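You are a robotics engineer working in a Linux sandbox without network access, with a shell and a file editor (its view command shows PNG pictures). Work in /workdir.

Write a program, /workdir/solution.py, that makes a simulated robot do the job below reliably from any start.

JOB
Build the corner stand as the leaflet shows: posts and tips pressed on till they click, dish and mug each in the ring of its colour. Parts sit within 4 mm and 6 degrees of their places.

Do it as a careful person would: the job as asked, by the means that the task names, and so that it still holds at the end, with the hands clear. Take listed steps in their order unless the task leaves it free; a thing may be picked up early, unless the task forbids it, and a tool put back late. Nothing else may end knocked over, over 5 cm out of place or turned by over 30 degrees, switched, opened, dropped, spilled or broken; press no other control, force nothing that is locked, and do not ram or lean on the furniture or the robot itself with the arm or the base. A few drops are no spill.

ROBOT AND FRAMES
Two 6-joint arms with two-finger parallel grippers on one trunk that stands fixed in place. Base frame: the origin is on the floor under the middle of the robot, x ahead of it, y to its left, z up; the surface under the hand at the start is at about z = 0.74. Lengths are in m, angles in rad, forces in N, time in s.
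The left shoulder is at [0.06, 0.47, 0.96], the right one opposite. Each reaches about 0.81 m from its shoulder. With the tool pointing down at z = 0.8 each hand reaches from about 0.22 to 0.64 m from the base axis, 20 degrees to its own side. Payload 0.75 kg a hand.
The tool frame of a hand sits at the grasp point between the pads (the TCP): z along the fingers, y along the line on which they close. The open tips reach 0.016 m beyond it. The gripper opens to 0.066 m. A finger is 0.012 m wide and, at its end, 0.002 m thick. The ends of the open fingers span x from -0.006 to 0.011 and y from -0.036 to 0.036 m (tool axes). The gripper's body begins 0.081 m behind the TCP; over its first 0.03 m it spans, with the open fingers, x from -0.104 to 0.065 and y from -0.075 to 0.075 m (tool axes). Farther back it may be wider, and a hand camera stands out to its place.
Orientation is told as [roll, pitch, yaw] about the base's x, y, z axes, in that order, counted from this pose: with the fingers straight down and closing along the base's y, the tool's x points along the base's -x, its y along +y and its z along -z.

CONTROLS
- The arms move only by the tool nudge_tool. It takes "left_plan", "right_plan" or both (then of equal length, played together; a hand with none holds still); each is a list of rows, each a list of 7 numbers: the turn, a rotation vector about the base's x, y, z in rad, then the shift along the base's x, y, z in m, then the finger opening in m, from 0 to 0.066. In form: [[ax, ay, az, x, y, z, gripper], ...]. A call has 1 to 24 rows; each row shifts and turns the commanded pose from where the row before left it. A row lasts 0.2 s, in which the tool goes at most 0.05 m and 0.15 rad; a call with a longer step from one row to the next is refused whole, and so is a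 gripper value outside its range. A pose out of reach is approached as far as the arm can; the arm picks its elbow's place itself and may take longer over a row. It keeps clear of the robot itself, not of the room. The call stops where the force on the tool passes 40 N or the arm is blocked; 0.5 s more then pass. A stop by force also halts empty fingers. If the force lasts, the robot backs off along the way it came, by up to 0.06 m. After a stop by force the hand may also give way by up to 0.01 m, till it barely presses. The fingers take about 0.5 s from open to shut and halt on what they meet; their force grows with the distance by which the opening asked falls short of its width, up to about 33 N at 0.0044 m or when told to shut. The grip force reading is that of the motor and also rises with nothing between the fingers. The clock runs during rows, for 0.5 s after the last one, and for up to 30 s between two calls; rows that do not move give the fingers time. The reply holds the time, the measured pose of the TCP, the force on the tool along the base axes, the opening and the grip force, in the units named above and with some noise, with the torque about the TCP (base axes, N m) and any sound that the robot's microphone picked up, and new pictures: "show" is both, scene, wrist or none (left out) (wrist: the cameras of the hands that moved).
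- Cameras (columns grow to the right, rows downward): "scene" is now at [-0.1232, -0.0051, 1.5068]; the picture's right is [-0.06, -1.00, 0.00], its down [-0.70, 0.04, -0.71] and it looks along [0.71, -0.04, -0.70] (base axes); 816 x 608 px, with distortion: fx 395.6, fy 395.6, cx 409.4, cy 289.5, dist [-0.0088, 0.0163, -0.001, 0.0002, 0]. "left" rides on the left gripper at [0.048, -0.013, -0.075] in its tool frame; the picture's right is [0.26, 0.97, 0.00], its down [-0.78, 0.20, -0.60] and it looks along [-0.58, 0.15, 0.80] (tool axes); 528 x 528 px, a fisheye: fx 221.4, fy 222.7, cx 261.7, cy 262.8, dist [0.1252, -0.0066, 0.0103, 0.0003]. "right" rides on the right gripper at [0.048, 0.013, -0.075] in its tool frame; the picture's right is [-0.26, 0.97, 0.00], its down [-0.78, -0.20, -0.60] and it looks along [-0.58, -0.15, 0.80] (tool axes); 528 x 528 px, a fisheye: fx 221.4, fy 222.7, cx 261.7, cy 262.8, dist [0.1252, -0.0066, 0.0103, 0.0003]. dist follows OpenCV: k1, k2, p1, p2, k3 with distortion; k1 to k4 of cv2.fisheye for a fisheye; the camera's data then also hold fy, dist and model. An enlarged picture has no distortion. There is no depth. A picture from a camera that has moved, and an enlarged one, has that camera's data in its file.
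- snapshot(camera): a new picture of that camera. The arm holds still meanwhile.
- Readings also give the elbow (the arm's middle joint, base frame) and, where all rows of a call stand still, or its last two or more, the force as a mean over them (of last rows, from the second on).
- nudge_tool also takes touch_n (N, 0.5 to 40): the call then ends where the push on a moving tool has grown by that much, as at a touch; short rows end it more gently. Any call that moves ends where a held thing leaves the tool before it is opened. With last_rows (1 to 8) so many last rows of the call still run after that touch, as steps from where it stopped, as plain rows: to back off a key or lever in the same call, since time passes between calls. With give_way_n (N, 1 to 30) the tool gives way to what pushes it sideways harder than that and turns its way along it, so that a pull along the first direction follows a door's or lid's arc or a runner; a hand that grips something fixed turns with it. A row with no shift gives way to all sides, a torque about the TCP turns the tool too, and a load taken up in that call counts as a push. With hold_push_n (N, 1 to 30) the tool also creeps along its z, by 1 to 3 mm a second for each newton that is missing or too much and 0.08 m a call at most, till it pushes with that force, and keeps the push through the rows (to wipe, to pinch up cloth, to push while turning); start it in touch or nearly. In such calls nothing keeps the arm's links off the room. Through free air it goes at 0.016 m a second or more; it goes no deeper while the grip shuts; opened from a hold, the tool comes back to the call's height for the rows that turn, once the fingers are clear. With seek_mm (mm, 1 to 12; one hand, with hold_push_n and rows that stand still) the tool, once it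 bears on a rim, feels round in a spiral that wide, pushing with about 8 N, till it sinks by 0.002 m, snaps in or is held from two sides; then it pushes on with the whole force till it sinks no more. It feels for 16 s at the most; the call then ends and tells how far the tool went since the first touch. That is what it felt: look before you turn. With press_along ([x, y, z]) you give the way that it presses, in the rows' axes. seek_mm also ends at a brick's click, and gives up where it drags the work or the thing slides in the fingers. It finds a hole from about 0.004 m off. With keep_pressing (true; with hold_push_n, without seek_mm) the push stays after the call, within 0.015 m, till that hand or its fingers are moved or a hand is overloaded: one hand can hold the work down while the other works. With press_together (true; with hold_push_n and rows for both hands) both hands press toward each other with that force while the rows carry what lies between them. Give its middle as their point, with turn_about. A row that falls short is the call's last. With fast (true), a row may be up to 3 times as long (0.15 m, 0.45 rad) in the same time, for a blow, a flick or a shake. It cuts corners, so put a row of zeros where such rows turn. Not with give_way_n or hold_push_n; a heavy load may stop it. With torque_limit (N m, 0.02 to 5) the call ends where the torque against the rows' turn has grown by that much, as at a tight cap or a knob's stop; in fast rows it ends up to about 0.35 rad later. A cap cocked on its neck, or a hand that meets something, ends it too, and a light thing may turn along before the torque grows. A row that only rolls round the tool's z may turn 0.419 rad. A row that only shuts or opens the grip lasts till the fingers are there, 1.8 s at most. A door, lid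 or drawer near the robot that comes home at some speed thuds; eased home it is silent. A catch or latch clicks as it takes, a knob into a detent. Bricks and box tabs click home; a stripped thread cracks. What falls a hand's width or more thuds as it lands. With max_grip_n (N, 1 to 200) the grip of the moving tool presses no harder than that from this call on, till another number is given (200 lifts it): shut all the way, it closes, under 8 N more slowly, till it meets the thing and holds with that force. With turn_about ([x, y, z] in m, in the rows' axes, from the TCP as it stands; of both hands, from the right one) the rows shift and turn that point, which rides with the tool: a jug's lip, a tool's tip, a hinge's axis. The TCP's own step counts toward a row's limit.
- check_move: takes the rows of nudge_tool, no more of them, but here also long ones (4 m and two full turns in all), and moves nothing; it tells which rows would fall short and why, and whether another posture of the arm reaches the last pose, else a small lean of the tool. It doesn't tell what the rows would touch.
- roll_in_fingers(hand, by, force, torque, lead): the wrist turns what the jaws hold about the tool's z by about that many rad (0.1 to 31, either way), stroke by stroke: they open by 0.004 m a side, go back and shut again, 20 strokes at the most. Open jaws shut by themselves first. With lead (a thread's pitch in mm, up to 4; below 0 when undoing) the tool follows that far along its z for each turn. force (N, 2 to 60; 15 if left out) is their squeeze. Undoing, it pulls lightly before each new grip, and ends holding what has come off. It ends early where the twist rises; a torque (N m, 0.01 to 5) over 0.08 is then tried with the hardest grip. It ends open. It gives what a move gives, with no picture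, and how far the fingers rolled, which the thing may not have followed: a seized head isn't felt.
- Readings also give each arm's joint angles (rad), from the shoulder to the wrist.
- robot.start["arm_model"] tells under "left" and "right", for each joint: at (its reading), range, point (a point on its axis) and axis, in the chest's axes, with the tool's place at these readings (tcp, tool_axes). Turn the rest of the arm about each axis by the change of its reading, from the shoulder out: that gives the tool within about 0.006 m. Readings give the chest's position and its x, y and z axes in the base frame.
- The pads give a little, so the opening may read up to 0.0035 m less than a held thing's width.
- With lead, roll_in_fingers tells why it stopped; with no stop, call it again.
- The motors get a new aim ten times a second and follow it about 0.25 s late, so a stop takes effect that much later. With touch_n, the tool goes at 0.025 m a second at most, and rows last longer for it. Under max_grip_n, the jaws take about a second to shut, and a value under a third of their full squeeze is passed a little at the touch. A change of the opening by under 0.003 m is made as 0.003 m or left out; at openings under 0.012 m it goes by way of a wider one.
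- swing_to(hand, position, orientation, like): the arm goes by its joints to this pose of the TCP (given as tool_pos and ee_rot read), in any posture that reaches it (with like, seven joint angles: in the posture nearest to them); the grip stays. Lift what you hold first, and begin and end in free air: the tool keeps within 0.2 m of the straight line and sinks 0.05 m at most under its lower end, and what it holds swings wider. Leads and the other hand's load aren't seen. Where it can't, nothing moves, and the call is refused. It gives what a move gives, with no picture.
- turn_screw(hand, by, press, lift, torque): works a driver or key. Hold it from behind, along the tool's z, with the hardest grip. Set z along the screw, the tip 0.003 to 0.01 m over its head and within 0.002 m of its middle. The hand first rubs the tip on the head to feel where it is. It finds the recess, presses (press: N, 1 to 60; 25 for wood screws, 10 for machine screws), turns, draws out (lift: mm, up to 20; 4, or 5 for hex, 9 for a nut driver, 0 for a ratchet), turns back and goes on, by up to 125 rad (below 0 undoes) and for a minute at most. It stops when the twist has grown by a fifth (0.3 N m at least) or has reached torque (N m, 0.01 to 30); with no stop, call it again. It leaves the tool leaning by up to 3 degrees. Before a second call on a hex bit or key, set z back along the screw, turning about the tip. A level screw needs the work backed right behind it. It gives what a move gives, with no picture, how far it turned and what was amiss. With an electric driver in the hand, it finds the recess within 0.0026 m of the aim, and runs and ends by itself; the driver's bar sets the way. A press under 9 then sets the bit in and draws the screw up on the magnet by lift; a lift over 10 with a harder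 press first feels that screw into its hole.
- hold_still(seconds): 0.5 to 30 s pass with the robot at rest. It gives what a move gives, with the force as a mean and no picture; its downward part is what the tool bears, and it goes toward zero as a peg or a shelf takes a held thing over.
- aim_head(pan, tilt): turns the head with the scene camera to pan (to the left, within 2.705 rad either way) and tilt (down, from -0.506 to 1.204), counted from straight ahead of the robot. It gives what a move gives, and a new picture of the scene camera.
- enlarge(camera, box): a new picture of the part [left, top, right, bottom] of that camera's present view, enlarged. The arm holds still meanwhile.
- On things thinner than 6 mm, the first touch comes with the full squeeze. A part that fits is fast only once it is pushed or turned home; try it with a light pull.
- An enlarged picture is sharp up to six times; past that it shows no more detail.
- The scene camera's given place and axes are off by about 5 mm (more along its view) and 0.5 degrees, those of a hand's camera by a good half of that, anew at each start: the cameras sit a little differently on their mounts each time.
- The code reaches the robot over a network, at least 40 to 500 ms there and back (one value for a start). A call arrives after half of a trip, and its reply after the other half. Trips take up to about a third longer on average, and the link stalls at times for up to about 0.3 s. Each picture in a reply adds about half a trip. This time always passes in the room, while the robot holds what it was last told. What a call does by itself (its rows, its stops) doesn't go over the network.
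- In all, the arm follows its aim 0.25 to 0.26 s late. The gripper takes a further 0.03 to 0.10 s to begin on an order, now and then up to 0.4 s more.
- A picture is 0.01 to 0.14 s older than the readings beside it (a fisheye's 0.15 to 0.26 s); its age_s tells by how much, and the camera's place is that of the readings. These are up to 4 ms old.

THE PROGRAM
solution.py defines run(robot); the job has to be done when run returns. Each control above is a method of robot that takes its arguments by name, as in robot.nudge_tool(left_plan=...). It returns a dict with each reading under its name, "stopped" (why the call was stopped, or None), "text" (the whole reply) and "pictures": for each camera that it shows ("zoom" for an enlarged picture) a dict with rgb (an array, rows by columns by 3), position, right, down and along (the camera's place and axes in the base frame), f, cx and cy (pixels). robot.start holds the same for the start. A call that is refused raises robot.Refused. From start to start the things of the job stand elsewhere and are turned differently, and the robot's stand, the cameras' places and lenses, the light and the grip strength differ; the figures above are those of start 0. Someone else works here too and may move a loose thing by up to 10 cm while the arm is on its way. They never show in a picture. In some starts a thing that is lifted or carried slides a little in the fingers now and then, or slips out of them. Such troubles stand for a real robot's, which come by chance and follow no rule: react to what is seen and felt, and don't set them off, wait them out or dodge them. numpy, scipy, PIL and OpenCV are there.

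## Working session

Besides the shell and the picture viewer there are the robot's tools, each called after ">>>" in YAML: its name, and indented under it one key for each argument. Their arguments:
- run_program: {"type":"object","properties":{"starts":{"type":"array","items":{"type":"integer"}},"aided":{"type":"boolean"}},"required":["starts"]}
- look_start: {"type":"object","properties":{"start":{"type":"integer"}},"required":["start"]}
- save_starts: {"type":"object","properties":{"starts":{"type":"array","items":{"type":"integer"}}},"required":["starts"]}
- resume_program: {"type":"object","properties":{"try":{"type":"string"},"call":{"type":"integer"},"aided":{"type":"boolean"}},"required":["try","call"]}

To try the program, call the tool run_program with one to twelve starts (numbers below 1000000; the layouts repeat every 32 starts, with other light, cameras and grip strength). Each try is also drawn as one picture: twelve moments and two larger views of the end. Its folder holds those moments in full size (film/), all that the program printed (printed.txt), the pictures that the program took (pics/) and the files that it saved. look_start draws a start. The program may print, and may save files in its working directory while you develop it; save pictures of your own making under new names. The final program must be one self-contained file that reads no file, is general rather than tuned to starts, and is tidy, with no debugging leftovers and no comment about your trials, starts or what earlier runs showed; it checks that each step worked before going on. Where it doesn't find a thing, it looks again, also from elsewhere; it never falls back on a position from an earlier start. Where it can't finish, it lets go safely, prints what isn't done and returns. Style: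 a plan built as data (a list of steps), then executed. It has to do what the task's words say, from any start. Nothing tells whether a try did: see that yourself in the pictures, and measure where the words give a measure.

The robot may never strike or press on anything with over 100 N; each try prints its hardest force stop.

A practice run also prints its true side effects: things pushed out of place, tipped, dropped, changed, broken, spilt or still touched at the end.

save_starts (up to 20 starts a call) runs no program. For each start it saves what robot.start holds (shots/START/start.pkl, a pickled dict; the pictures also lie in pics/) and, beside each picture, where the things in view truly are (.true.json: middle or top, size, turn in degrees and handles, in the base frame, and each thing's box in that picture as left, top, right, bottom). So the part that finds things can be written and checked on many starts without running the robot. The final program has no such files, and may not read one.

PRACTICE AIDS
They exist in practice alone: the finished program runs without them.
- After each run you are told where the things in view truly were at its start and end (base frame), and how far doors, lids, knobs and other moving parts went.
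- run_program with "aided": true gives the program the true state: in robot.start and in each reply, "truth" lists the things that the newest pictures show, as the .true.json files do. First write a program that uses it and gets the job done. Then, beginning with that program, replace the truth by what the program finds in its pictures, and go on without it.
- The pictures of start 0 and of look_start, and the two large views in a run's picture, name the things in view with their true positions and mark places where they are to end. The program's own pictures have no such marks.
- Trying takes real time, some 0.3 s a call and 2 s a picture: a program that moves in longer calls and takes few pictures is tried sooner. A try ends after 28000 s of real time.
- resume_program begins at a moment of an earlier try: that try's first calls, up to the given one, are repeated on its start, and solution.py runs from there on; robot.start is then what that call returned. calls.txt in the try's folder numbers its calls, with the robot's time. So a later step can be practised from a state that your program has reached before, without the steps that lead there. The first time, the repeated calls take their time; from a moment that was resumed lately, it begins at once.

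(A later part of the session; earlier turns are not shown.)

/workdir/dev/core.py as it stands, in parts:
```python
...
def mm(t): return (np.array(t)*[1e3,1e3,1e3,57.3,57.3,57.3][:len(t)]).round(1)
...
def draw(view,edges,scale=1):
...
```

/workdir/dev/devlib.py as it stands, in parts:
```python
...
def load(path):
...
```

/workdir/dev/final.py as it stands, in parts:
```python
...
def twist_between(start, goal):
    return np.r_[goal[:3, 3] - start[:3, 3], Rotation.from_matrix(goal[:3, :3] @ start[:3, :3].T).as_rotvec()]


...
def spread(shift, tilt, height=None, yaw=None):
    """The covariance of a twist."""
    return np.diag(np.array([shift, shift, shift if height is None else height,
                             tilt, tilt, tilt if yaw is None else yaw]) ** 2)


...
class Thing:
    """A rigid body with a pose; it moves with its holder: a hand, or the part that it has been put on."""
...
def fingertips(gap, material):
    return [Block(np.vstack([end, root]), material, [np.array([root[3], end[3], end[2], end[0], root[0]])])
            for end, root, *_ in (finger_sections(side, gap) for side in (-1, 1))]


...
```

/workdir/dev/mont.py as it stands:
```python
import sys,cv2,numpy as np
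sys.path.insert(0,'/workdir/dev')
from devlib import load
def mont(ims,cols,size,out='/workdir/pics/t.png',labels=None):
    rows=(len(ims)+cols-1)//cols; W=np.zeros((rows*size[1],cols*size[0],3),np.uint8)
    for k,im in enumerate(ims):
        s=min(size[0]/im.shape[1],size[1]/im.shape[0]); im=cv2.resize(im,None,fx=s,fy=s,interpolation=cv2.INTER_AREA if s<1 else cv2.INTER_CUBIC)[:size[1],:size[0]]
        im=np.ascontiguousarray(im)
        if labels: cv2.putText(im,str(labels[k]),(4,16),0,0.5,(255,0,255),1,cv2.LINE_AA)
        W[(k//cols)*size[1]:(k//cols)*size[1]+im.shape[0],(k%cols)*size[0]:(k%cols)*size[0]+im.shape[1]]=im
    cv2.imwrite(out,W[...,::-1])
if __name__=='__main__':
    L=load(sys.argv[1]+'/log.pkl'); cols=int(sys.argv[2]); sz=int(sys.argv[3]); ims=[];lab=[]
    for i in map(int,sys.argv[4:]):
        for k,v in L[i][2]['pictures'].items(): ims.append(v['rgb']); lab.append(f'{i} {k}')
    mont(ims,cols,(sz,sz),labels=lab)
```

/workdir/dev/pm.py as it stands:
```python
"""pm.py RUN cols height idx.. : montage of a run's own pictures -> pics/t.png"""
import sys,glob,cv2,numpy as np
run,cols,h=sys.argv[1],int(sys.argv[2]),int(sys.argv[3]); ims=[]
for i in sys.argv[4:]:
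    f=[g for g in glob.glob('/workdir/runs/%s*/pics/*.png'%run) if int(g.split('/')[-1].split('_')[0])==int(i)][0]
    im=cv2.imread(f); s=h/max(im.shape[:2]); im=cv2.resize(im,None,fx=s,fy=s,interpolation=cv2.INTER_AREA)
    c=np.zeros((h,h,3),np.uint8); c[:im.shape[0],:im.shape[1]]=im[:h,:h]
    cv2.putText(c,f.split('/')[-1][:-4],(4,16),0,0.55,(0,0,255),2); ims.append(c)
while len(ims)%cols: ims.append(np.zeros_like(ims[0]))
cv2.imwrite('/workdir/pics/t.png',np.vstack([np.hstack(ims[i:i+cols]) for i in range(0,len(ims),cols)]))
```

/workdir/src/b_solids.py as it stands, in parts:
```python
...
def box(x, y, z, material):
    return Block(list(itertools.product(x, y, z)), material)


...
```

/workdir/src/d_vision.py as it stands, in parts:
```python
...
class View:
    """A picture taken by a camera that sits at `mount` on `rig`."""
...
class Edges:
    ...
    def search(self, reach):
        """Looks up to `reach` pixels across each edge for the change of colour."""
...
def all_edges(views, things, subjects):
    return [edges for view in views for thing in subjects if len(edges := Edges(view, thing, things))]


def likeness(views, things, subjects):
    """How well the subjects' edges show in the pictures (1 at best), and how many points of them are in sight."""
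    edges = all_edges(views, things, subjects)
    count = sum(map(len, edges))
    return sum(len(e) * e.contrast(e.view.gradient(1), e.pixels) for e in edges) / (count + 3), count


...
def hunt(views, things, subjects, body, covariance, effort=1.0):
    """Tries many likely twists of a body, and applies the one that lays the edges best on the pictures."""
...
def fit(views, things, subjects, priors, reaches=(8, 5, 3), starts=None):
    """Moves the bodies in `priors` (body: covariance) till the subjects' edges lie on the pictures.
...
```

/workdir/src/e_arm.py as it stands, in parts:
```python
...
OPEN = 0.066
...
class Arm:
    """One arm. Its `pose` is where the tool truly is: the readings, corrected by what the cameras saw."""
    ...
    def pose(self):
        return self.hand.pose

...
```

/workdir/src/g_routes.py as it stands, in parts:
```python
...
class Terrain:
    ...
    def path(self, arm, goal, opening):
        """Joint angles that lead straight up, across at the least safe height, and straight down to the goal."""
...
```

```bash
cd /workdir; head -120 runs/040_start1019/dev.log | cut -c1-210
```

```text
  2    7    LAG left [-14.   7.  13.  18. -15. -22.] sag [0. 0. 0. 0. 0. 0.] q [ 0.34 -1.93  1.96 -0.02  1.23  0.02] F [ 2.3 -0.2  1.7]
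  4   13    LAG right [ 20.   2.  10. -19. -17.  28.] sag [0. 0. 0. 0. 0. 0.] q [-0.34 -1.92  1.97  0.02  1.23 -0.03] F [-0.4 -0.5  1.1]
  6   17 camera left [ 1.6 -2.2 -0.5  0.   0.   0. ] q0.44
  7   18 camera right [-1.2 -0.8 -1.7 -0.1 -0.   0.1] q0.96
 12   39 found tray 0.90 [ 0.452 -0.107  0.746] axis [-0.  0.  1.] 
 12   40 found tray 0.47 [0.821 0.22  0.746] axis [ 0. -0.  1.] 
 12   44 found leaflet 0.75 [0.724 0.067 0.874] axis [-0.  0.  1.] 
 12  146 found base 0.95 [0.462 0.125 0.758] axis [ 0. -0.  1.] [4.8 4.9 0. ]
 12  148 found mug shelf 0.88 [0.521 0.363 0.753] axis [-0. -0.  1.] [ 9.1  7.7 -5. ]
 12  164 found post 0.78 [ 0.484 -0.161  0.792] axis [0. 0. 1.] [ 4.4  4.  -0. ]
 12  164 found post 0.76 [ 0.484 -0.106  0.792] axis [ 0. -0.  1.] [ 4.1  4.1 -0. ]
 12  165 found post 0.76 [ 0.484 -0.051  0.792] axis [0. 0. 1.] [ 3.7  4.2 -0. ]
 12  165 found post 0.21 [ 0.834 -0.513  0.787] axis [-0.  0.  1.] [ 353.9 -348.3   -5. ]
 12  224 found post 0.65 [ 0.636 -0.105  0.749] axis [-0.1  1.   0. ] [156.2   5.3 -43. ]
 12  225 found post 0.44 [ 0.834 -0.536  0.751] axis [ 0.7 -0.7 -0. ] [ 353.9 -371.1  -40.7]
 12  225 found post 0.41 [0.619 0.202 0.751] axis [-0. -1. -0.] [139.4 256.9 -41.1]
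 12  228 found mug 0.92 [ 0.569 -0.149  0.783] axis [-0. -0.  1.] [5.9 4.2 0. ]
 12  231 found dish 0.90 [ 0.557 -0.058  0.758] axis [-0. -0.  1.] [ 5.7  4.3 -0.5]
 16  291 found tip 0.37 [ 0.85  -0.518  0.75 ] axis [-1.   0.1  0. ] [ 495.9 -397.2   -6.5]
 16  291 found tip 0.27 [ 0.522 -0.212  0.75 ] axis [-1.  -0.1 -0. ] [168.5 -90.8  -6.5]
 19  306 found tip 0.27 [ 0.474 -0.179  0.756] axis [ 0.  0. -1.] [120.5 -57.8  -0. ]
 36  330 recheck post q0.44 share0.99
 36  330 recheck post q0.31 share0.97
 36  330 recheck tip q0.31 share0.91
 38  464 found tip 0.31 [ 0.471 -0.179  0.756] axis [0. 0. 1.] [117.  -57.6   0. ]
 41  482 found tip 0.26 [ 0.471 -0.178  0.756] axis [ 0. -0. -1.] [116.8 -57.5   0. ]
 45  493   look#1 q [0.64 1.  ] hand [-3.5  8.2  0.5 -0.6  0.8  1.8] 
 45  505 found tip 0.36 [0.575 0.04  0.751] axis [-0. -0. -1.] [146.1  33.    0. ]
 45  505 found tip 0.36 [0.618 0.338 0.751] axis [-0.  0. -1.] [189.3 330.6   0. ]
 46  515    LAG left [  1.   1. -31.   5.  17.  -5.] sag [ -8.  -1.  13.  13. -14. -10.] q [-0.92 -0.85  1.09  0.01  1.19  0.02] F [-2.2  4.9 -0.5]
 48  518   look#2 q [0.77 1.  ] hand [-0.3  1.   2.3  0.3  0.5 -0.1] 
 50  539    LAG left [ 12.  10.  30.  -3. -18.  15.] sag [ -7.  -0. -18.  17.   3. -15.] q [ 0.27 -1.93  1.95  0.03  1.21 -0.03] F [1.8 1.1 2.1]
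 54  547   look#3 q [0.83 1.  ] hand [ 1.8 -0.3 -1.8 -3.3  0.4 -0.2] 
 57  566   look#4 q [0.81 1.  ] hand [-0.6 -0.1  0.1 -0.1  0.5 -0. ] 
 57  591 ROUTE post on the x left cost 1.2 lean 0.60 w18 [ 0.48  -0.051  0.745] [-0.93 -0.4   0.75  0.15  0.62 -0.2 ]
 61  615    LAG left [ -7. -31.   0.   5.  10. -18.] sag [  5.  10.  12.  14. -15.  -1.] q [-0.92 -0.49  0.61  0.11  0.87 -0.14] F [ 1.9 -1.9  1.1]
 63  618   look#5 q [0.79 0.86] hand [-0.8  1.  -1.1  0.5  0.4 -0. ]  part [ 0.8 -0.1 -0. ] err [ 1.  -0.9 -0. ] tilt 0
 63  618 PRINT Trouble: the left camera does not show the tip where expected
 66  626    LAG left [  3.  31.   6.  -2. -21.  16.] sag [ -1. -21.  12.  19.  -5. -19.] q [ 0.28 -1.95  1.98  0.03  1.22 -0.04] F [ 2.4  0.7 -0.4]
 72  634 recheck post q0.39 share0.96
 72  634 recheck post q0.28 share0.93
 72  634 recheck tip q0.30 share0.83
 72  634 recheck tip q-0.03 share0.97
 75  674 found tip 0.37 [ 0.625 -0.025  0.75 ] axis [ 0.1 -1.  -0. ] [195.9 -31.5  -1.5]
 75  674 found tip 0.33 [ 0.471 -0.178  0.756] axis [ 0. -0.  1.] [117.4 -57.4   0. ]
 79  688 found tip 0.26 [ 0.471 -0.178  0.756] axis [ 0.  0. -1.] [116.7 -57.1  -0. ]
 79  690 ROUTE post on the x left cost 1.5 lean 0.70 w18 [ 0.48  -0.05   0.745] [-0.82 -0.4   0.79 -0.54  0.61  0.88]
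 81  700    LAG left [ -6. -29.   0.   4.  -1. -12.] sag [  1.  11.  18.  17. -26.  -3.] q [-0.81 -0.51  0.67 -0.41  0.83  0.71] F [-0.1 -1.2  1.9]
 83  703   look#6 q [0.79 0.8 ] hand [ 0.1  2.8 -1.6  0.3  0.6  0.3]  part [-0.  -0.1 -0. ] err [ 0.7 -0.3 -0. ] tilt 0
 86  707   look#7 q [0.79 0.79] hand [-0.1  0.5  0.2  0.1  0.1  0.1]  part [ 0.1 -0.1  0. ] err [ 0.8 -0.3 -0. ] tilt 0
 90  713   grasp miss [-0.5  0.1 -1.4  0.1  0.  -0.3]
 92  718  deliver seat [0.5  0.19 0.76] gap 15.1 [-0.35 -0.49  0.92 -0.68  1.38  2.06]
 93  724    LAG left [  4.   0.  28. -23. -18.  36.] sag [ -7. -22.  15.  18. -27. -13.] q [-0.36 -0.56  0.87 -0.65  1.47  1.96] F [ 2.  -1.1  1.6]
 95  737    LAG right [-14. -14. -11. -21.  20.  17.] sag [ 17.  10.   9. -30. -16.  31.] q [ 0.99 -0.78  1.12  0.08  0.4  -0.07] F [0.  0.7 1.5]
 97  740   look#8 q [0.6 1. ] hand [-2.   2.9 -2.5 -0.1  0.7  0.7] 
101  747   look#9 q [0.55 0.8 ] hand [ 2.5 -1.5  0.4 -1.   0.3 -0.3]  inhand [-2.5  0.1 -0.5 -0.7 -2.2 -1.4] err [-0.4 -0.2 -0.4] tilt 3
106  757   look#10 q [0.55 0.8 ] hand [ 0.4  0.2 -0.4 -0.1  0.1 -0. ]  inhand [ 0.1 -0.   0.1 -0.1  0.1  0. ] err [-0.4 -0.1 -0.1] tilt 1
111  767   look#11 q [0.52 0.79] hand [ 0.2  0.1 -0.4 -0.   0.1 -0. ]  inhand [ 0.1 -0.  -0.   0.1  0.3 -0. ] err [ 0.4 -0.5 -0.5] tilt 1
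113  772   hover [-0.  -0.3 14.9  0.2  0.  -0.2]
115  776   press 1.5 [ 0.  -0.  -1.8 -0.1 -0.   0.1] F [ 0.4 -0.9  0.6]
119  785   look#12 q [0.41 0.8 ] hand [-0.1 -0.   0.5 -0.1  0.  -0.1]  inhand [ 0.5 -0.8 -0.4  0.7  0.5 -0.5] err [ 0.2 -0.5 -0.3] tilt 1
119  785   down [ 0.   0.3  0.7  0.6  0.  -0.5]
120  789   press 3.0 [-0.6 -2.1 -0.8 -0.1  0.2  0.1] F [ 3.3 -1.8 10.9]
121  791   press 5.5 [-0.4 -2.  -0.9 -0.5 -0.   0.1] F [ 3.7 -0.7 12.6]
122  793   press 8.0 [-0.6 -1.9 -0.9 -0.5 -0.   0.1] F [ 3.6 -1.1 12.6]
123  795   press 10.5 [-1.7 -0.9 -1.4 -0.2 -0.  -0.1] F [ 1.5 -1.6 13.7]
124  798   press 13.0 [-1.9 -0.2 -2.1  0.2 -0.1 -0.3] F [-0.4 -1.6 13. ]
125  800   press 15.5 [-2.1  0.4 -5.5  0.5  0.  -0.5] F [-0.9 -0.4 14.6]
126  803   press 18.0 [-0.9  1.1 -8.3  0.4  0.  -0.4] F [ 0.  -2.5 18. ]
127  805   press 0 [ 0.2 -0.4  1.3 -0.1  0.1 -0. ] F [-3.1  1.9  1. ]
129  809    LAG left [  0. -20.  17.   5. -11.   2.] sag [ -0. -28.  38.  -8. -50.  23.] q [-0.37 -0.59  0.9  -0.63  1.47  1.98] F [ 0.2  0.4 -2.2]
131  816    LAG right [ 12.  13.  17.  28. -23. -17.] sag [  3.  -4.  -3. -51.   4.  47.] q [-0.39 -1.96  1.98  0.03  1.2  -0.06] F [ 2.2 -1.2  1. ]
131  816  PUSH post left cost 0.9 lean 1.18 [-0.24 -0.49  1.09 -1.16  1.42  0.61]
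133  822    LAG left [  0.  44. -65.  17.  61. -10.] sag [ -0. -48.  55.  -3. -61.  25.] q [-0.24 -0.6   1.16 -1.17  1.38  0.57] F [0.7 0.3 0.5]
136  827   look#13 q [0.75 0.72] hand [ 0.6  0.2  1.1 -0.1  0.2 -0.2]  part [-0.6 -0.1  0.4] err [ 0.3 -0.4  0.4] tilt 0
140  833   press 6 [ 0.9 -0.1  2.8 -0.1  0.   0.2] F [-0.1  0.1 10. ]
141  835   press 8.0 [ 0.9  0.   4.1 -0.1  0.   0.2] F [ 0.4  0.6 12. ]
142  838   press 12.0 [ 0.7  0.2  4.  -0.1  0.   0.2] F [ 1.2 -0.4 16.4]
143  840    heard snap
143  840   press 16.0 [ 0.9  0.5  3.2  0.2 -0.1  0.4] F [ 4.3 -2.5 16.8]
144  841   press 20.0 [ 1.1  0.5  3.1  0.3 -0.1  0.3] F [-1.  -0.6 21.9]
145  843   press 24.0 [ 1.   0.5  3.   0.2 -0.3  0.1] F [ 2.9 -1.4 26.4]
146  845   press 28.0 [ 1.1  0.5  2.9  0.1 -0.5 -0. ] F [ 3.1 -2.3 30.4]
147  847   press 32.0 [ 1.1  0.5  2.9  0.2 -0.4  0.1] F [ 9.4 -3.6 33.4]
148  849   press 0 [-0.1  0.   0.7 -0.   0.3  0. ] F [ 2.3 -0.5  1.1]
152  854   look#14 q [0.79 0.71] hand [ 0.2  0.3  0.4  0.1  0.1 -0. ]  part [0.1 0.1 0.1] err [ 0.5 -0.4  0.1] tilt 0
152  855   down [ 0.2  0.1  0.1  0.1 -0.  -0.2]
152  856 ROUTE post on the x right cost 2.4 lean 0.80 w18 [ 0.48  -0.105  0.745] [ 0.96 -0.53  1.09 -0.86  1.12  1.92]
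154  864    LAG left [  5.   9.  33.   2. -19. -13.] sag [ -1.  -6. -11.  12.   1.  11.] q [ 0.29 -1.94  1.96  0.03  1.2   0.01] F [2.3 1.2 1.1]
156  871    LAG right [-23.  -6. -28.  36.  22. -35.] sag [ 14.   8.  14. -23. -19.  30.] q [ 0.99 -0.7   1.06 -0.82  1.25  1.75] F [0.1 1.4 2. ]
158  874   look#15 q [0.83 0.83] hand [ 0.2  1.   2.7 -0.2 -0.5 -0.1]  part [ 0.1  0.8 -0. ] err [ 0.7  0.7 -0. ] tilt 0
161  878   look#16 q [0.78 0.78] hand [ 0.6 -0.  -0.6  0.1  0.1 -0.2]  part [ 0.2 -0.1  0. ] err [ 0.9  0.5 -0. ] tilt 0
168  893   grasp miss [ 1.7  1.   7.7 -0.3 -0.   0.3]
170  899    LAG right [  0. -35.   2. -20.   4. -32.] sag [ -2.  27. -21.  31.   6.  21.] q [ 0.96 -0.55  1.08 -0.81  1.15  1.89] F [ 2.2  2.1 -2.9]
170  900  deliver seat [0.522 0.083 0.76 ] gap 16.5 [ 0.9  -0.38  0.69 -0.27  0.43  0.38]
171  907    LAG right [  6. -10.   0. -53.   7.  26.] sag [ -2.  10. -20.  21.   8.   5.] q [ 0.89 -0.43  0.67 -0.16  0.52  0.3 ] F [0.6 1.7 2.1]
174  918   look#17 q [0.48 1.  ] hand [-0.5 -0.4  1.6  0.3  0.4  0.1] 
178  927   look#18 q [0.59 0.8 ] hand [ 0.2  1.4 -0.5 -0.2  0.1 -0. ]  inhand [-3.   2.1  2.5 -2.2 -3.2  0.1] err [0.8 0.5 0.7] tilt 5
179  930    LAG right [  4.   5. -20.   7.   9.  -7.] sag [  5.  -0. -20. -33.  15.  31.] q [ 0.91 -0.39  0.61 -0.26  0.6   0.36] F [-2.9 -3.9  0.1]
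183  937   look#19 q [0.52 0.82] hand [-0.1 -0.1 -0.1 -0.2  0.1 -0.2]  inhand [-0.1 -0.1  0.5  0.  -0.3 -0. ] err [1.  0.5 0.3] tilt 1
188  948   look#20 q [0.52 0.81] hand [ 0.1 -0.1  0.   0.   0.  -0.1]  inhand [-0.1 -0.1 -0.2  0.1  0.  -0.1] err [ 0.9 -0.3  0.4] tilt 1
191  955   hover [ 0.1  0.1 17.3 -0.2  0.1 -0.1]
193  960   press 1.5 [ 0.1  0.2 -0.3  0.  -0.  -0. ] F [0.3 1.4 4. ]
197  966   look#21 q [0.48 0.83] hand [-0.3  0.4 -0.  -0.1  0.1  0.1]  inhand [ 0.1 -0.1 -0.3  0.1  0.1 -0.1] err [0.9 0.5 0.5] tilt 1
197  966   down [-0.4  0.2  1.5 -0.3  0.1 -0.1]
198  970   press 3.0 [ 0.4  1.4 -0.2  0.  -0.2  0.2] F [3.2 5.1 6.7]
199  972   press 5.5 [-0.7  0.9 -0.2 -0.1  0.1  0.1] F [-2.7 -3.1  8.1]
200  975    heard snap
200  975   press 8.0 [ 0.2  0.9 -1.5  0.3 -0.1 -0.1] F [1.6 2.5 8.7]
201  977   press 0 [-0.   0.1  1.  -0.2  0.1  0.2] F [-1.3 -1.3 -3.7]
204  984    LAG left [ -5.  29.  -8.   9.  11. -17.] sag [ -3. -17.  22.  13. -29.  -2.] q [ 0.3  -1.96  2.01  0.02  1.16  0.02] F [2.3 0.4 1.2]
204  987 ROUTE post on the x right cost 2.3 lean 0.80 w18 [ 0.48  -0.16   0.745] [ 0.88 -0.44  0.9  -0.69  1.46  2.11]
205  992    LAG right [-12. -13.  35.  36. -28. -13.] sag [  5.  -5. -39. -24.  23.  20.] q [ 0.89 -0.59  0.78 -0.72  1.66  1.96] F [3.6 4.4 0. ]
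207  994   look#22 q [0.8 0.8] hand [ 0.2 -1.1  0.6 -0.1  0.   0.3]  part [0.1 0.2 0. ] err [ 1.2  0.9 -0. ] tilt 0
210  999   look#23 q [0.85 0.86] hand [-0.8  1.   0.4 -0.3 -0.1 -0.1]  part [-0.3 -0.3  0. ] err [ 0.8  0.6 -0. ] tilt 0
215 1006   grasp miss [ 0.6  0.5 -0.  -0.2  0.1 -0.3]
217 1011  deliver seat [0.393 0.17  0.76 ] gap 16.5 [ 1.11 -0.36  0.7  -0.23  0.41  0.32]
219 1022    LAG right [ 10.   2.   7. -53.  -0.  46.] sag [ -8.  -6. -24.  13.   6.  -5.] q [ 1.1  -0.43  0.66 -0.13  0.51  0.22] F [-0.1 -0.5  0.6]
221 1033    LAG left [ -7.   0.  -1.  36.   9. -42.] sag [ -9.  11.  14.  22. -18. -18.] q [-0.78 -2.11  2.44  0.05  0.43 -0.03] F [-0.3  0.9  1.8]
223 1036   look#24 q [0.56 1.  ] hand [-0.9  0.2 -0.7 -0.1 -0.1  0. ] 
```

```bash
cd /workdir; for s in 2046 2019 2042 2043 2022 2047 2027; do echo == $s; grep -v LAG runs/040_start$s/dev.log | sed '/look#/,$d' | cut -c1-110 | awk '{printf "%s | ", $0} END {print ""}' | sed 's/axis \[[^]]*\]//g; s/  */ /g'; done; ls runs/040_start1019/pics | grep png | head -20 | tr '\n' ' '; python3 dev/pm.py 040_start1019 3 640 7 8 9 10 11 12
```

```text
== 2046
 5 12 camera left [ 1.3 3. 2.9 -0. 0. 0. ] q0.95 | 6 14 camera right [ 0.3 -1.2 -2.3 0. -0. -0. ] q0.92 | 11 44 found tray 0.71 [ 0.514 -0.12 0.745] | 11 45 found tray 0.70 [0.872 0.091 0.745] | 11 50 found leaflet 0.73 [0.764 0.211 0.874] | 11 115 found base 0.97 [0.489 0.14 0.757] [ 6.1 -7.1 -0. ] | 11 117 found mug shelf 0.87 [0.58 0.341 0.753] [12.4 -2.9 -5. ] | 11 131 found post 0.79 [ 0.531 -0.172 0.792] [ 0.6 -7.4 -0. ] | 11 132 found post 0.70 [ 0.531 -0.117 0.792] [ 0.9 -7.4 -0. ] | 11 132 found post 0.68 [ 0.531 -0.062 0.792] [ 1.3 -7.4 0. ] | 11 190 found post 0.54 [0.663 0.147 0.749] [132.7 202.4 -42.9] | 11 190 found post 0.21 [0.584 0.248 0.749]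 [ 53.6 302.8 -43. ] | 11 195 found mug 0.93 [ 0.615 -0.161 0.783] [ 1.5 -8.2 -0. ] | 11 199 found dish 0.64 [ 0.594 -0.091 0.758] [ 1.2 -7. -0.5] | 15 269 found tip 0.85 [0.547 0.002 0.751] [ 1.9 -7.5 -0. ] | 15 270 found tip 0.48 [ 0.511 -0.066 0.754] [-34.5 -75. 3.5] | 15 270 found tip 0.37 [ 0.497 -0.124 0.756] [ 12. -139.7 7. ] | 32 296 recheck post q0.43 share0.98 | 32 297 recheck tip q0.38 share0.99 | 32 466 found post 0.61 [0.658 0.232 0.75 ] [128.3 287.1 -41.7] | 
== 2019
 6 15 camera left [-2.6 1.2 1.4 0.1 -0. -0.2] q0.91 | 7 17 camera right [-0.5 -0.6 -2.7 0. -0. 0. ] q0.85 | 12 50 found tray 0.59 [ 0.464 -0.062 0.746] | 12 50 found tray 0.30 [0.476 0.431 0.746] | 12 58 found leaflet 0.81 [0.758 0.199 0.874] | 12 149 found base 0.70 [0.437 0.205 0.758] [21.4 5.8 0. ] | 12 152 found mug shelf 0.58 [0.563 0.437 0.758] [27.6 12.8 0. ] | 12 154 found soap shelf 0.52 [0.385 0.424 0.76 ] [19.3 8.8 0.5] | 12 171 found post 0.88 [ 0.427 -0.002 0.792] [12.4 2.7 0. ] | 12 173 found post 0.92 [ 0.493 -0.002 0.792] [13.4 2.6 -0. ] | 12 174 found post 0.82 [ 0.494 -0.113 0.792] [13.7 1.8 0. ] | 12 175 found post 0.84 [ 0.428 -0.113 0.792] [12.5 2.1 0. ] | 12 175 found post 0.79 [ 0.427 -0.058 0.792] [12.4 2.4 0. ] | 12 176 found post 0.87 [ 0.494 -0.058 0.792] [13.5 2.1 -0. ] | 12 182 found mug 0.87 [ 0.719 -0.075 0.778] [18.6 1.8 0. ] | 12 187 found dish 0.92 [ 0.579 -0.015 0.758] [16.3 2.4 -0.5] | 17 282 found tip 0.93 [ 0.372 -0.094 0.756] [12.9 1.8 0. ] | 17 282 found tip 0.86 [0.492 0.053 0.751] [14.7 2.6 0. ] | 17 282 found tip 0.26 [0.647 0.003 0.75 ] [169.6 -46.9 -1.5] | 39 336 recheck tray q0.10 share0.68 | 39 361 found tray 0.58 [0.851 0.374 0.746] | 41 455 found tip 0.40 [ 0.485 -0.161 0.75 ] [125.9 -65.1 -6.5] | 
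== 2042
 5 15 camera left [-3.4 -3.4 -0.2 0.1 -0. -0.1] q0.95 | 6 17 camera right [-1.3 -1.9 -2.7 0. -0. 0. ] q0.76 | 11 34 found tray 0.96 [ 0.498 -0.164 0.746] | 11 34 found tray 0.72 [0.502 0.31 0.746] | 11 39 found leaflet 0.76 [0.758 0.119 0.874] | 11 125 found soap shelf 0.96 [0.402 0.314 0.759] [-4.7 -3.9 0.5] | 11 129 found mug shelf 0.88 [0.569 0.308 0.758] [-7.8 -4.8 0. ] | 11 130 found base 0.72 [0.487 0.073 0.757] [-8.3 -2.6 -0. ] | 11 147 found post 0.88 [ 0.531 -0.22 0.792] [ 0.6 -5.2 -0. ] | 11 148 found post 0.87 [ 0.465 -0.22 0.792] [ 0. -5. 0.] | 11 149 found post 0.83 [ 0.531 -0.165 0.792] [ 0.6 -4.9 -0. ] | 11 150 found post 0.85 [ 0.465 -0.165 0.792] [ 0.2 -4.7 0. ] | 11 150 found post 0.77 [ 0.531 -0.11 0.792] [ 0.8 -4.6 -0. ] | 11 151 found post 0.88 [ 0.465 -0.11 0.792] [ 0.3 -4.6 0. ] | 11 157 found mug 0.83 [ 0.738 -0.186 0.778] [ 2.8 -4.9 -0. ] | 11 166 found dish 0.83 [ 0.601 -0.174 0.758] [ 2.5 -5.4 -0.5] | 14 243 found tip 0.93 [ 0.386 -0.09 0.756] [ 0.2 -4.6 0. ] | 14 243 found tip 0.92 [ 0.421 -0.184 0.756] [ 0.3 -5. 0. ] | 14 243 found tip 0.83 [ 0.582 -0.047 0.751] [ 1.9 -4.5 0. ] | 
== 2043
 6 14 camera left [ 1.8 -0.6 -1.9 0. 0. -0. ] q0.87 | 7 15 camera right [ 2.2 0.1 -2. 0. 0. 0. ] q0.95 | 12 33 found tray 0.94 [ 0.454 -0.103 0.746] | 12 33 found tray 0.61 [0.436 0.365 0.746] | 12 38 found leaflet 0.84 [0.71 0.071 0.874] | 12 128 found soap shelf 0.95 [0.341 0.364 0.759] [-1.2 7.1 0.5] | 12 131 found mug shelf 0.94 [0.509 0.361 0.758] [-2.9 6.4 -0. ] | 12 133 found base 0.89 [0.453 0.128 0.758] [-3.7 8.2 0. ] | 12 152 found post 0.84 [ 0.482 -0.16 0.792] [2. 5.4 0. ] | 12 153 found post 0.86 [ 0.417 -0.16 0.792] [2.2 4.9 0. ] | 12 154 found post 0.83 [ 0.416 -0.05 0.792] [1.3 5.2 0. ] | 12 155 found post 0.87 [ 0.481 -0.049 0.792] [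 1.2 5.7 -0. ] | 12 155 found post 0.80 [ 0.482 -0.105 0.792] [1.7 5.4 0. ] | 12 156 found post 0.86 [ 0.417 -0.105 0.792] [1.8 5.1 0. ] | 12 164 found mug 0.93 [ 0.566 -0.147 0.783] [2.6 5.9 0. ] | 12 174 found dish 0.86 [ 0.553 -0.056 0.758] [ 2.1 5.9 -0.5] | 15 248 found tip 0.94 [ 0.356 -0.117 0.756] [ 2.1 4.4 -0. ] | 15 249 found tip 0.91 [ 0.29 -0.106 0.756] [ 1.9 3.9 -0. ] | 15 249 found tip 0.85 [0.43 0.012 0.751] [1.1 5.1 0. ] | 
== 2022
 6 16 camera left [ 1.6 0.9 0.3 0. -0. -0. ] q0.92 | 7 18 camera right [ 0.7 -0.5 -2.6 -0. -0. 0. ] q0.88 | 12 47 found tray 0.90 [ 0.45 -0.05 0.746] | 12 48 found tray 0.73 [0.431 0.423 0.745] | 12 56 found leaflet 0.86 [0.707 0.214 0.874] | 12 163 found mug shelf 0.95 [0.503 0.415 0.758] [-6.9 2.7 -0. ] | 12 166 found soap shelf 0.78 [0.335 0.412 0.759] [-4.4 2.7 0.5] | 12 167 found base 0.73 [0.437 0.184 0.758] [-4.5 4.4 0. ] | 12 183 found post 0.86 [0.415 0.001 0.792] [-1.8 5.8 0. ] | 12 184 found post 0.86 [0.48 0.001 0.792] [-2. 5.1 0. ] | 12 185 found post 0.78 [ 0.416 -0.11 0.792] [-1.1 5.4 0. ] | 12 186 found post 0.78 [ 0.415 -0.055 0.792] [-1.5 5.4 -0. ] | 12 186 found post 0.81 [ 0.48 -0.054 0.792] [-1.8 4.9 0. ] | 12 186 found post 0.73 [ 0.481 -0.109 0.792] [-1.2 4.9 -0. ] | 12 193 found mug 0.90 [ 0.527 -0.098 0.783] [-0.8 4.8 -0. ] | 12 200 found dish 0.92 [ 0.581 -0.015 0.758] [-1.6 5.5 -0.5] | 14 267 found tip 0.90 [ 0.369 -0.012 0.756] [-1.8 5.3 0. ] | 14 268 found tip 0.85 [ 0.378 -0.069 0.756] [-1.5 5. 0. ] | 14 268 found tip 0.81 [ 0.355 -0.132 0.756] [-1.1 4.5 0. ] | 
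== 2047
 6 14 camera left [-2.5 2.1 1.7 -0.1 -0. 0.1] q0.95 | 7 16 camera right [-1.8 -5.3 3. 0. -0. 0.1] q0.89 | 12 46 found tray 0.74 [0.424 0.308 0.745] | 12 47 found tray 0.66 [ 0.441 -0.155 0.745] | 12 55 found leaflet 0.74 [0.697 0.082 0.874] | 12 136 found soap shelf 0.95 [0.337 0.312 0.759] [-11.2 4.2 0.5] | 12 138 found mug shelf 0.93 [0.502 0.315 0.758] [-15.5 3. -0. ] | 12 140 found base 0.57 [0.409 0.075 0.757] [-13.7 5.8 -0. ] | 12 159 found post 0.88 [ 0.413 -0.21 0.792] [-1.8 4.6 -0. ] | 12 160 found post 0.86 [ 0.478 -0.21 0.792] [-2. 5. -0.] | 12 161 found post 0.83 [ 0.412 -0.101 0.792] [-2.7 4.5 0. ] | 12 162 found post 0.85 [ 0.477 -0.1 0.792] [-3.1 4.8 0. ] | 12 162 found post 0.76 [ 0.477 -0.156 0.792] [-2.7 4.5 -0. ] | 12 163 found post 0.79 [ 0.413 -0.156 0.792] [-2.3 4.1 -0. ] | 12 172 found mug 0.86 [ 0.56 -0.197 0.783] [-2.7 5.5 -0. ] | 12 180 found dish 0.70 [ 0.672 -0.218 0.753] [-2.8 7.2 -0.5] | 16 260 found tip 0.90 [ 0.37 -0.115 0.756] [-2.4 3.4 -0. ] | 16 260 found tip 0.88 [ 0.297 -0.129 0.756] [-2. 2.6 0. ] | 16 261 found tip 0.62 [ 0.436 -0.033 0.749] [-7.1 4.2 0.5] | 
== 2027
 5 13 camera left [-2.2 2.8 1.8 -0. -0. -0. ] q0.94 | 6 15 camera right [ 1.8 -2. 0.4 -0. -0. 0.1] q0.87 | 11 32 found tray 0.74 [ 0.476 -0.209 0.746] | 11 33 found tray 0.71 [0.493 0.253 0.745] | 11 37 found leaflet 0.78 [ 0.746 -0.008 0.874] | 11 111 found soap shelf 0.98 [0.398 0.254 0.759] [-17.6 -1.6 0.5] | 11 113 found mug shelf 0.89 [0.565 0.248 0.758] [-21. -2.9 -0. ] | 11 114 found base 0.87 [0.437 0.042 0.757] [-20.7 0.5 -0. ] | 11 131 found post 0.90 [ 0.455 -0.269 0.792] [-10.3 -3.9 0. ] | 11 132 found post 0.86 [ 0.454 -0.214 0.792] [-10.6 -4. 0. ] | 11 133 found post 0.84 [ 0.52 -0.159 0.792] [-9.9 -3.7 0. ] | 11 133 found post 0.87 [ 0.454 -0.159 0.792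] [-10.6 -3.6 0. ] | 11 133 found post 0.84 [ 0.52 -0.269 0.792] [-9.8 -4.1 0. ] | 11 133 found post 0.78 [ 0.52 -0.214 0.792] [-10. -4.2 0. ] | 11 141 found mug 0.94 [ 0.605 -0.258 0.783] [-8.4 -4.7 0. ] | 11 148 found dish 0.83 [ 0.577 -0.167 0.758] [-8.2 -4. -0.5] | 14 232 found tip 0.91 [ 0.335 -0.189 0.756] [-11. -4.2 0. ] | 14 233 found tip 0.86 [ 0.434 -0.091 0.751] [-10.1 -4.3 -0. ] | 14 233 found tip 0.83 [ 0.617 -0.09 0.751] [-8.9 -4.1 -0. ] | 
000_left.png 000_right.png 000_scene.png 007_scene.png 008_left.png 009_right.png 010_scene.png 011_zoom.png 012_zoom.png 013_zoom.png 014_zoom.png 015_zoom.png 017_zoom.png 018_zoom.png 019_zoom.png 020_zoom.png 022_zoom.png 023_zoom.png 024_scene.png 025_zoom.png 
```

View /workdir/pics/t.png

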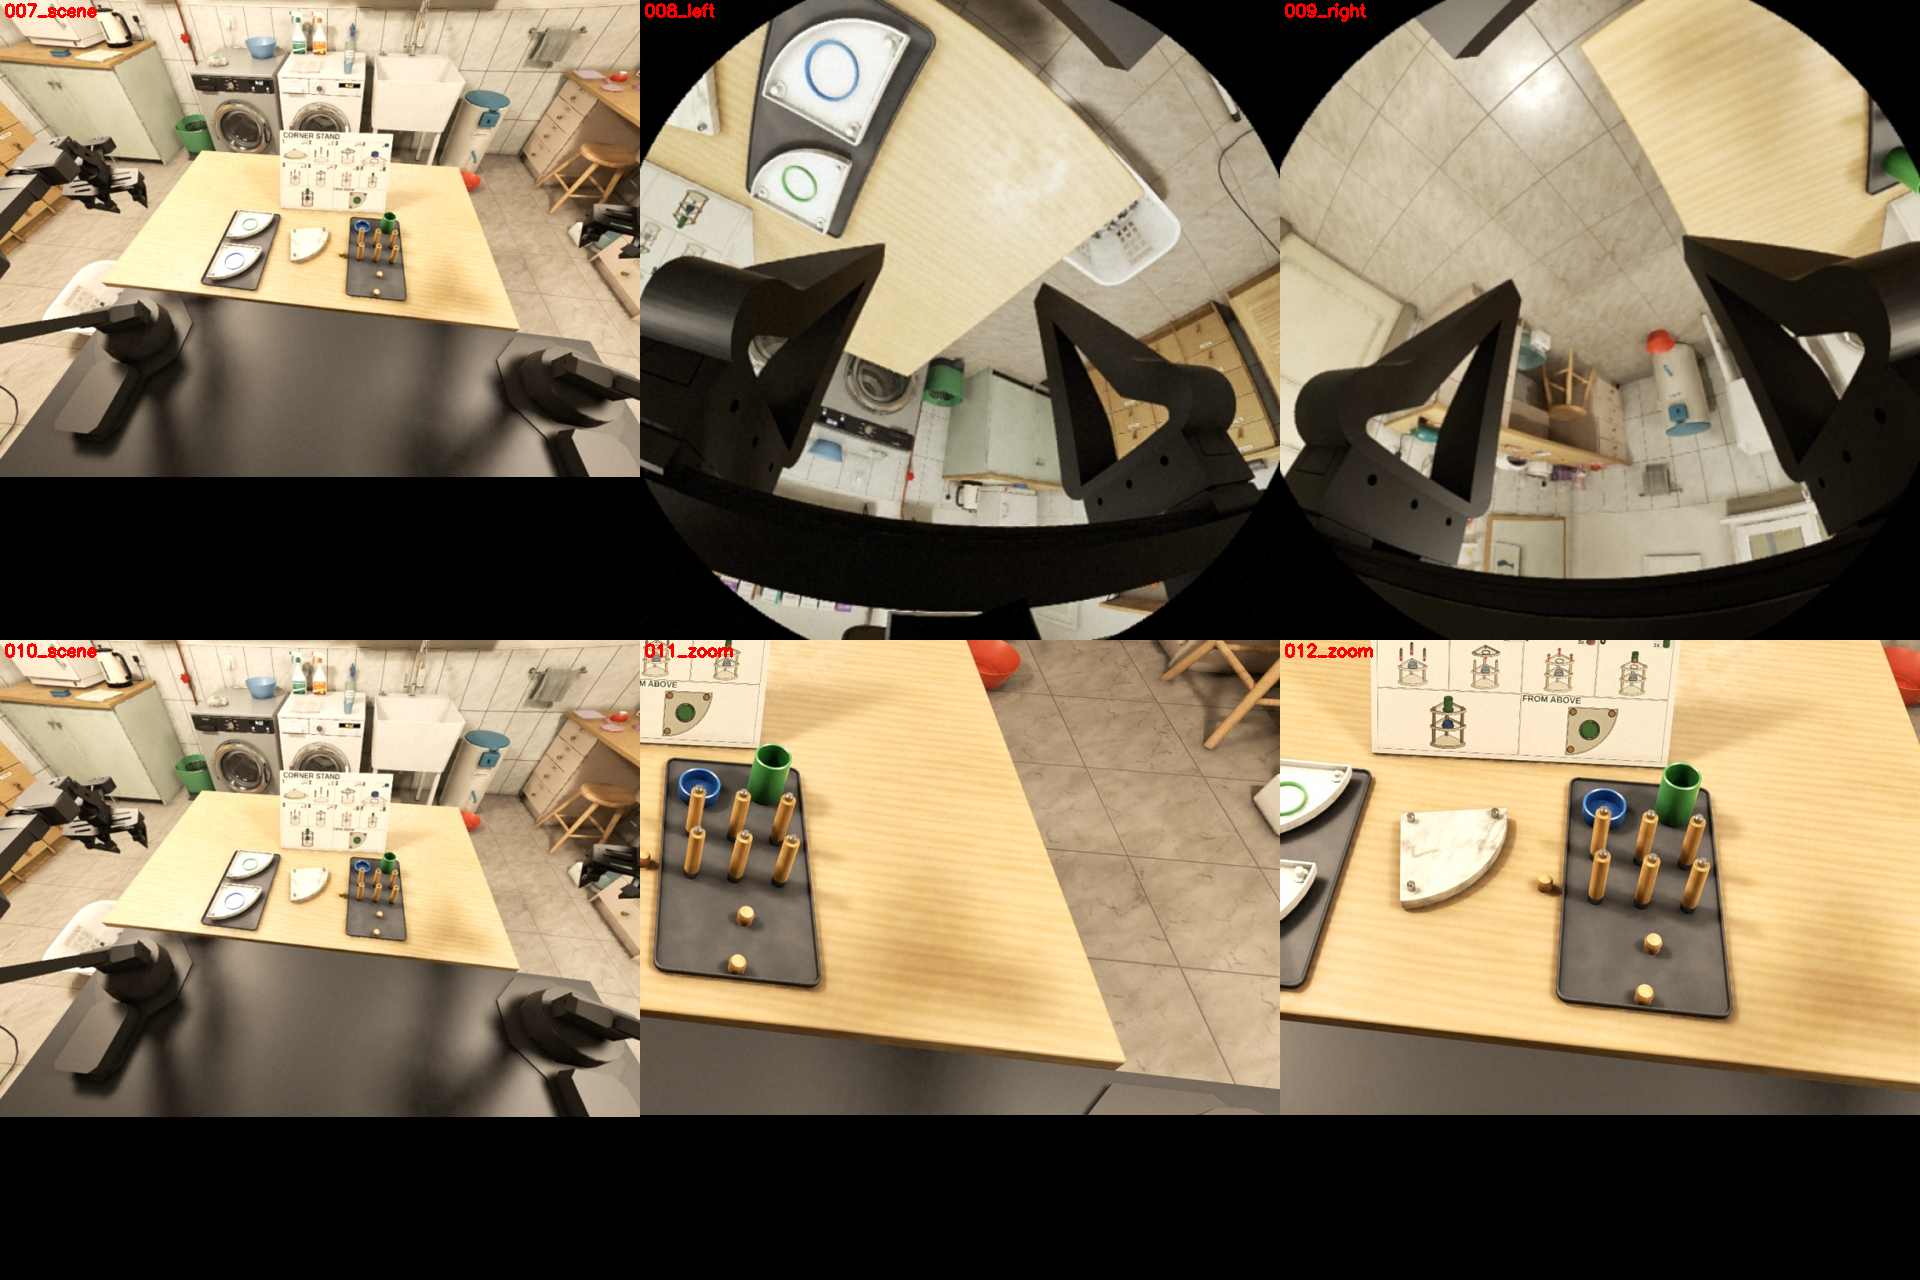

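```bash
cd /workdir; cat > dev/t41.py <<'EOF'
"""camera mount calibration on logged runs"""
import sys; sys.path.insert(0,'/workdir/dev')
from core import *
def first(run,n):
    out=[]
    with open(f'/workdir/runs/{run}/log.pkl','rb') as f:
        for i in range(n):
            a=pickle.load(f)
            for v in a[2]['pictures'].values(): v['rgb']=cv2.imdecode(v['rgb'],1)
            out.append(a)
    return out
if __name__=='__main__':
  L=first(sys.argv[1],9); name=sys.argv[2]
  class R: start=L[0][2]
  arm=Arm(R,name); pics=[R.start['pictures'][name]]+[r['pictures'][name] for n,kw,r in L if n=='snapshot' and name in r['pictures']]
  print(R.start[name+'_finger_gap'],{k:v for k,v in pics[0].items() if k!='rgb'},mm(arm.camera.pose[:3,3]),arm.camera.pose[:3,:3].round(2))
  views=[View(p,arm.camera) for p in pics]; start=arm.camera.pose; ims=[]
  fingers=Thing("fingers", pose(), fingertips(OPEN, "finger")); things=[fingers, Thing("backdrop", pose(), [box((-5, 5), (-5, 5), (0.3, 0.4), "paper")])]
  for d in (spread(.003,.004),spread(.005,.004),spread(.007,.01)):
    arm.camera.pose=start
    hunt(views,things,[fingers],arm.camera,d); fit(views,things,[fingers],{arm.camera:d/4},(4,3,3),{arm.camera:start})
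    print(mm(twist_between(start,arm.camera.pose)),likeness(views,things,[fingers])); E=all_edges(views,things,[fingers]); [e.search(3) for e in E]; ims.append(draw(views[1],E))
  cv2.imwrite('/workdir/pics/t.png',np.hstack(ims)[...,::-1])
EOF
python3 dev/t41.py 040_start1019 left
```

```text
0.0661 {'position': array([0.2846, 0.1064, 1.071 ]), 'right': array([-0.2534,  0.9673,  0.0129]), 'down': array([0.7836, 0.1974, 0.589 ]), 'along': array([ 0.5672,  0.1594, -0.808 ]), 'f': 221.4, 'cx': 261.7, 'cy': 262.8, 'fy': 222.7, 'dist': array([ 0.1252, -0.0066,  0.0103,  0.0003]), 'model': 'fisheye', 'age_s': 0.191} [ 47.7 -12.7 -75.7] [[ 0.26 -0.78 -0.58]
 [ 0.97  0.2   0.15]
 [-0.   -0.6   0.8 ]]
[ 1.6 -2.2 -0.5  0.   0.   0. ] (np.float32(0.44135186), 176)
[ 3.5 -2.8 -5.8  0.   0.   0. ] (np.float32(0.9661975), 168)
[ 3.9 -2.8 -7.2  0.  -0.   0.1] (np.float32(0.96806586), 160)
```

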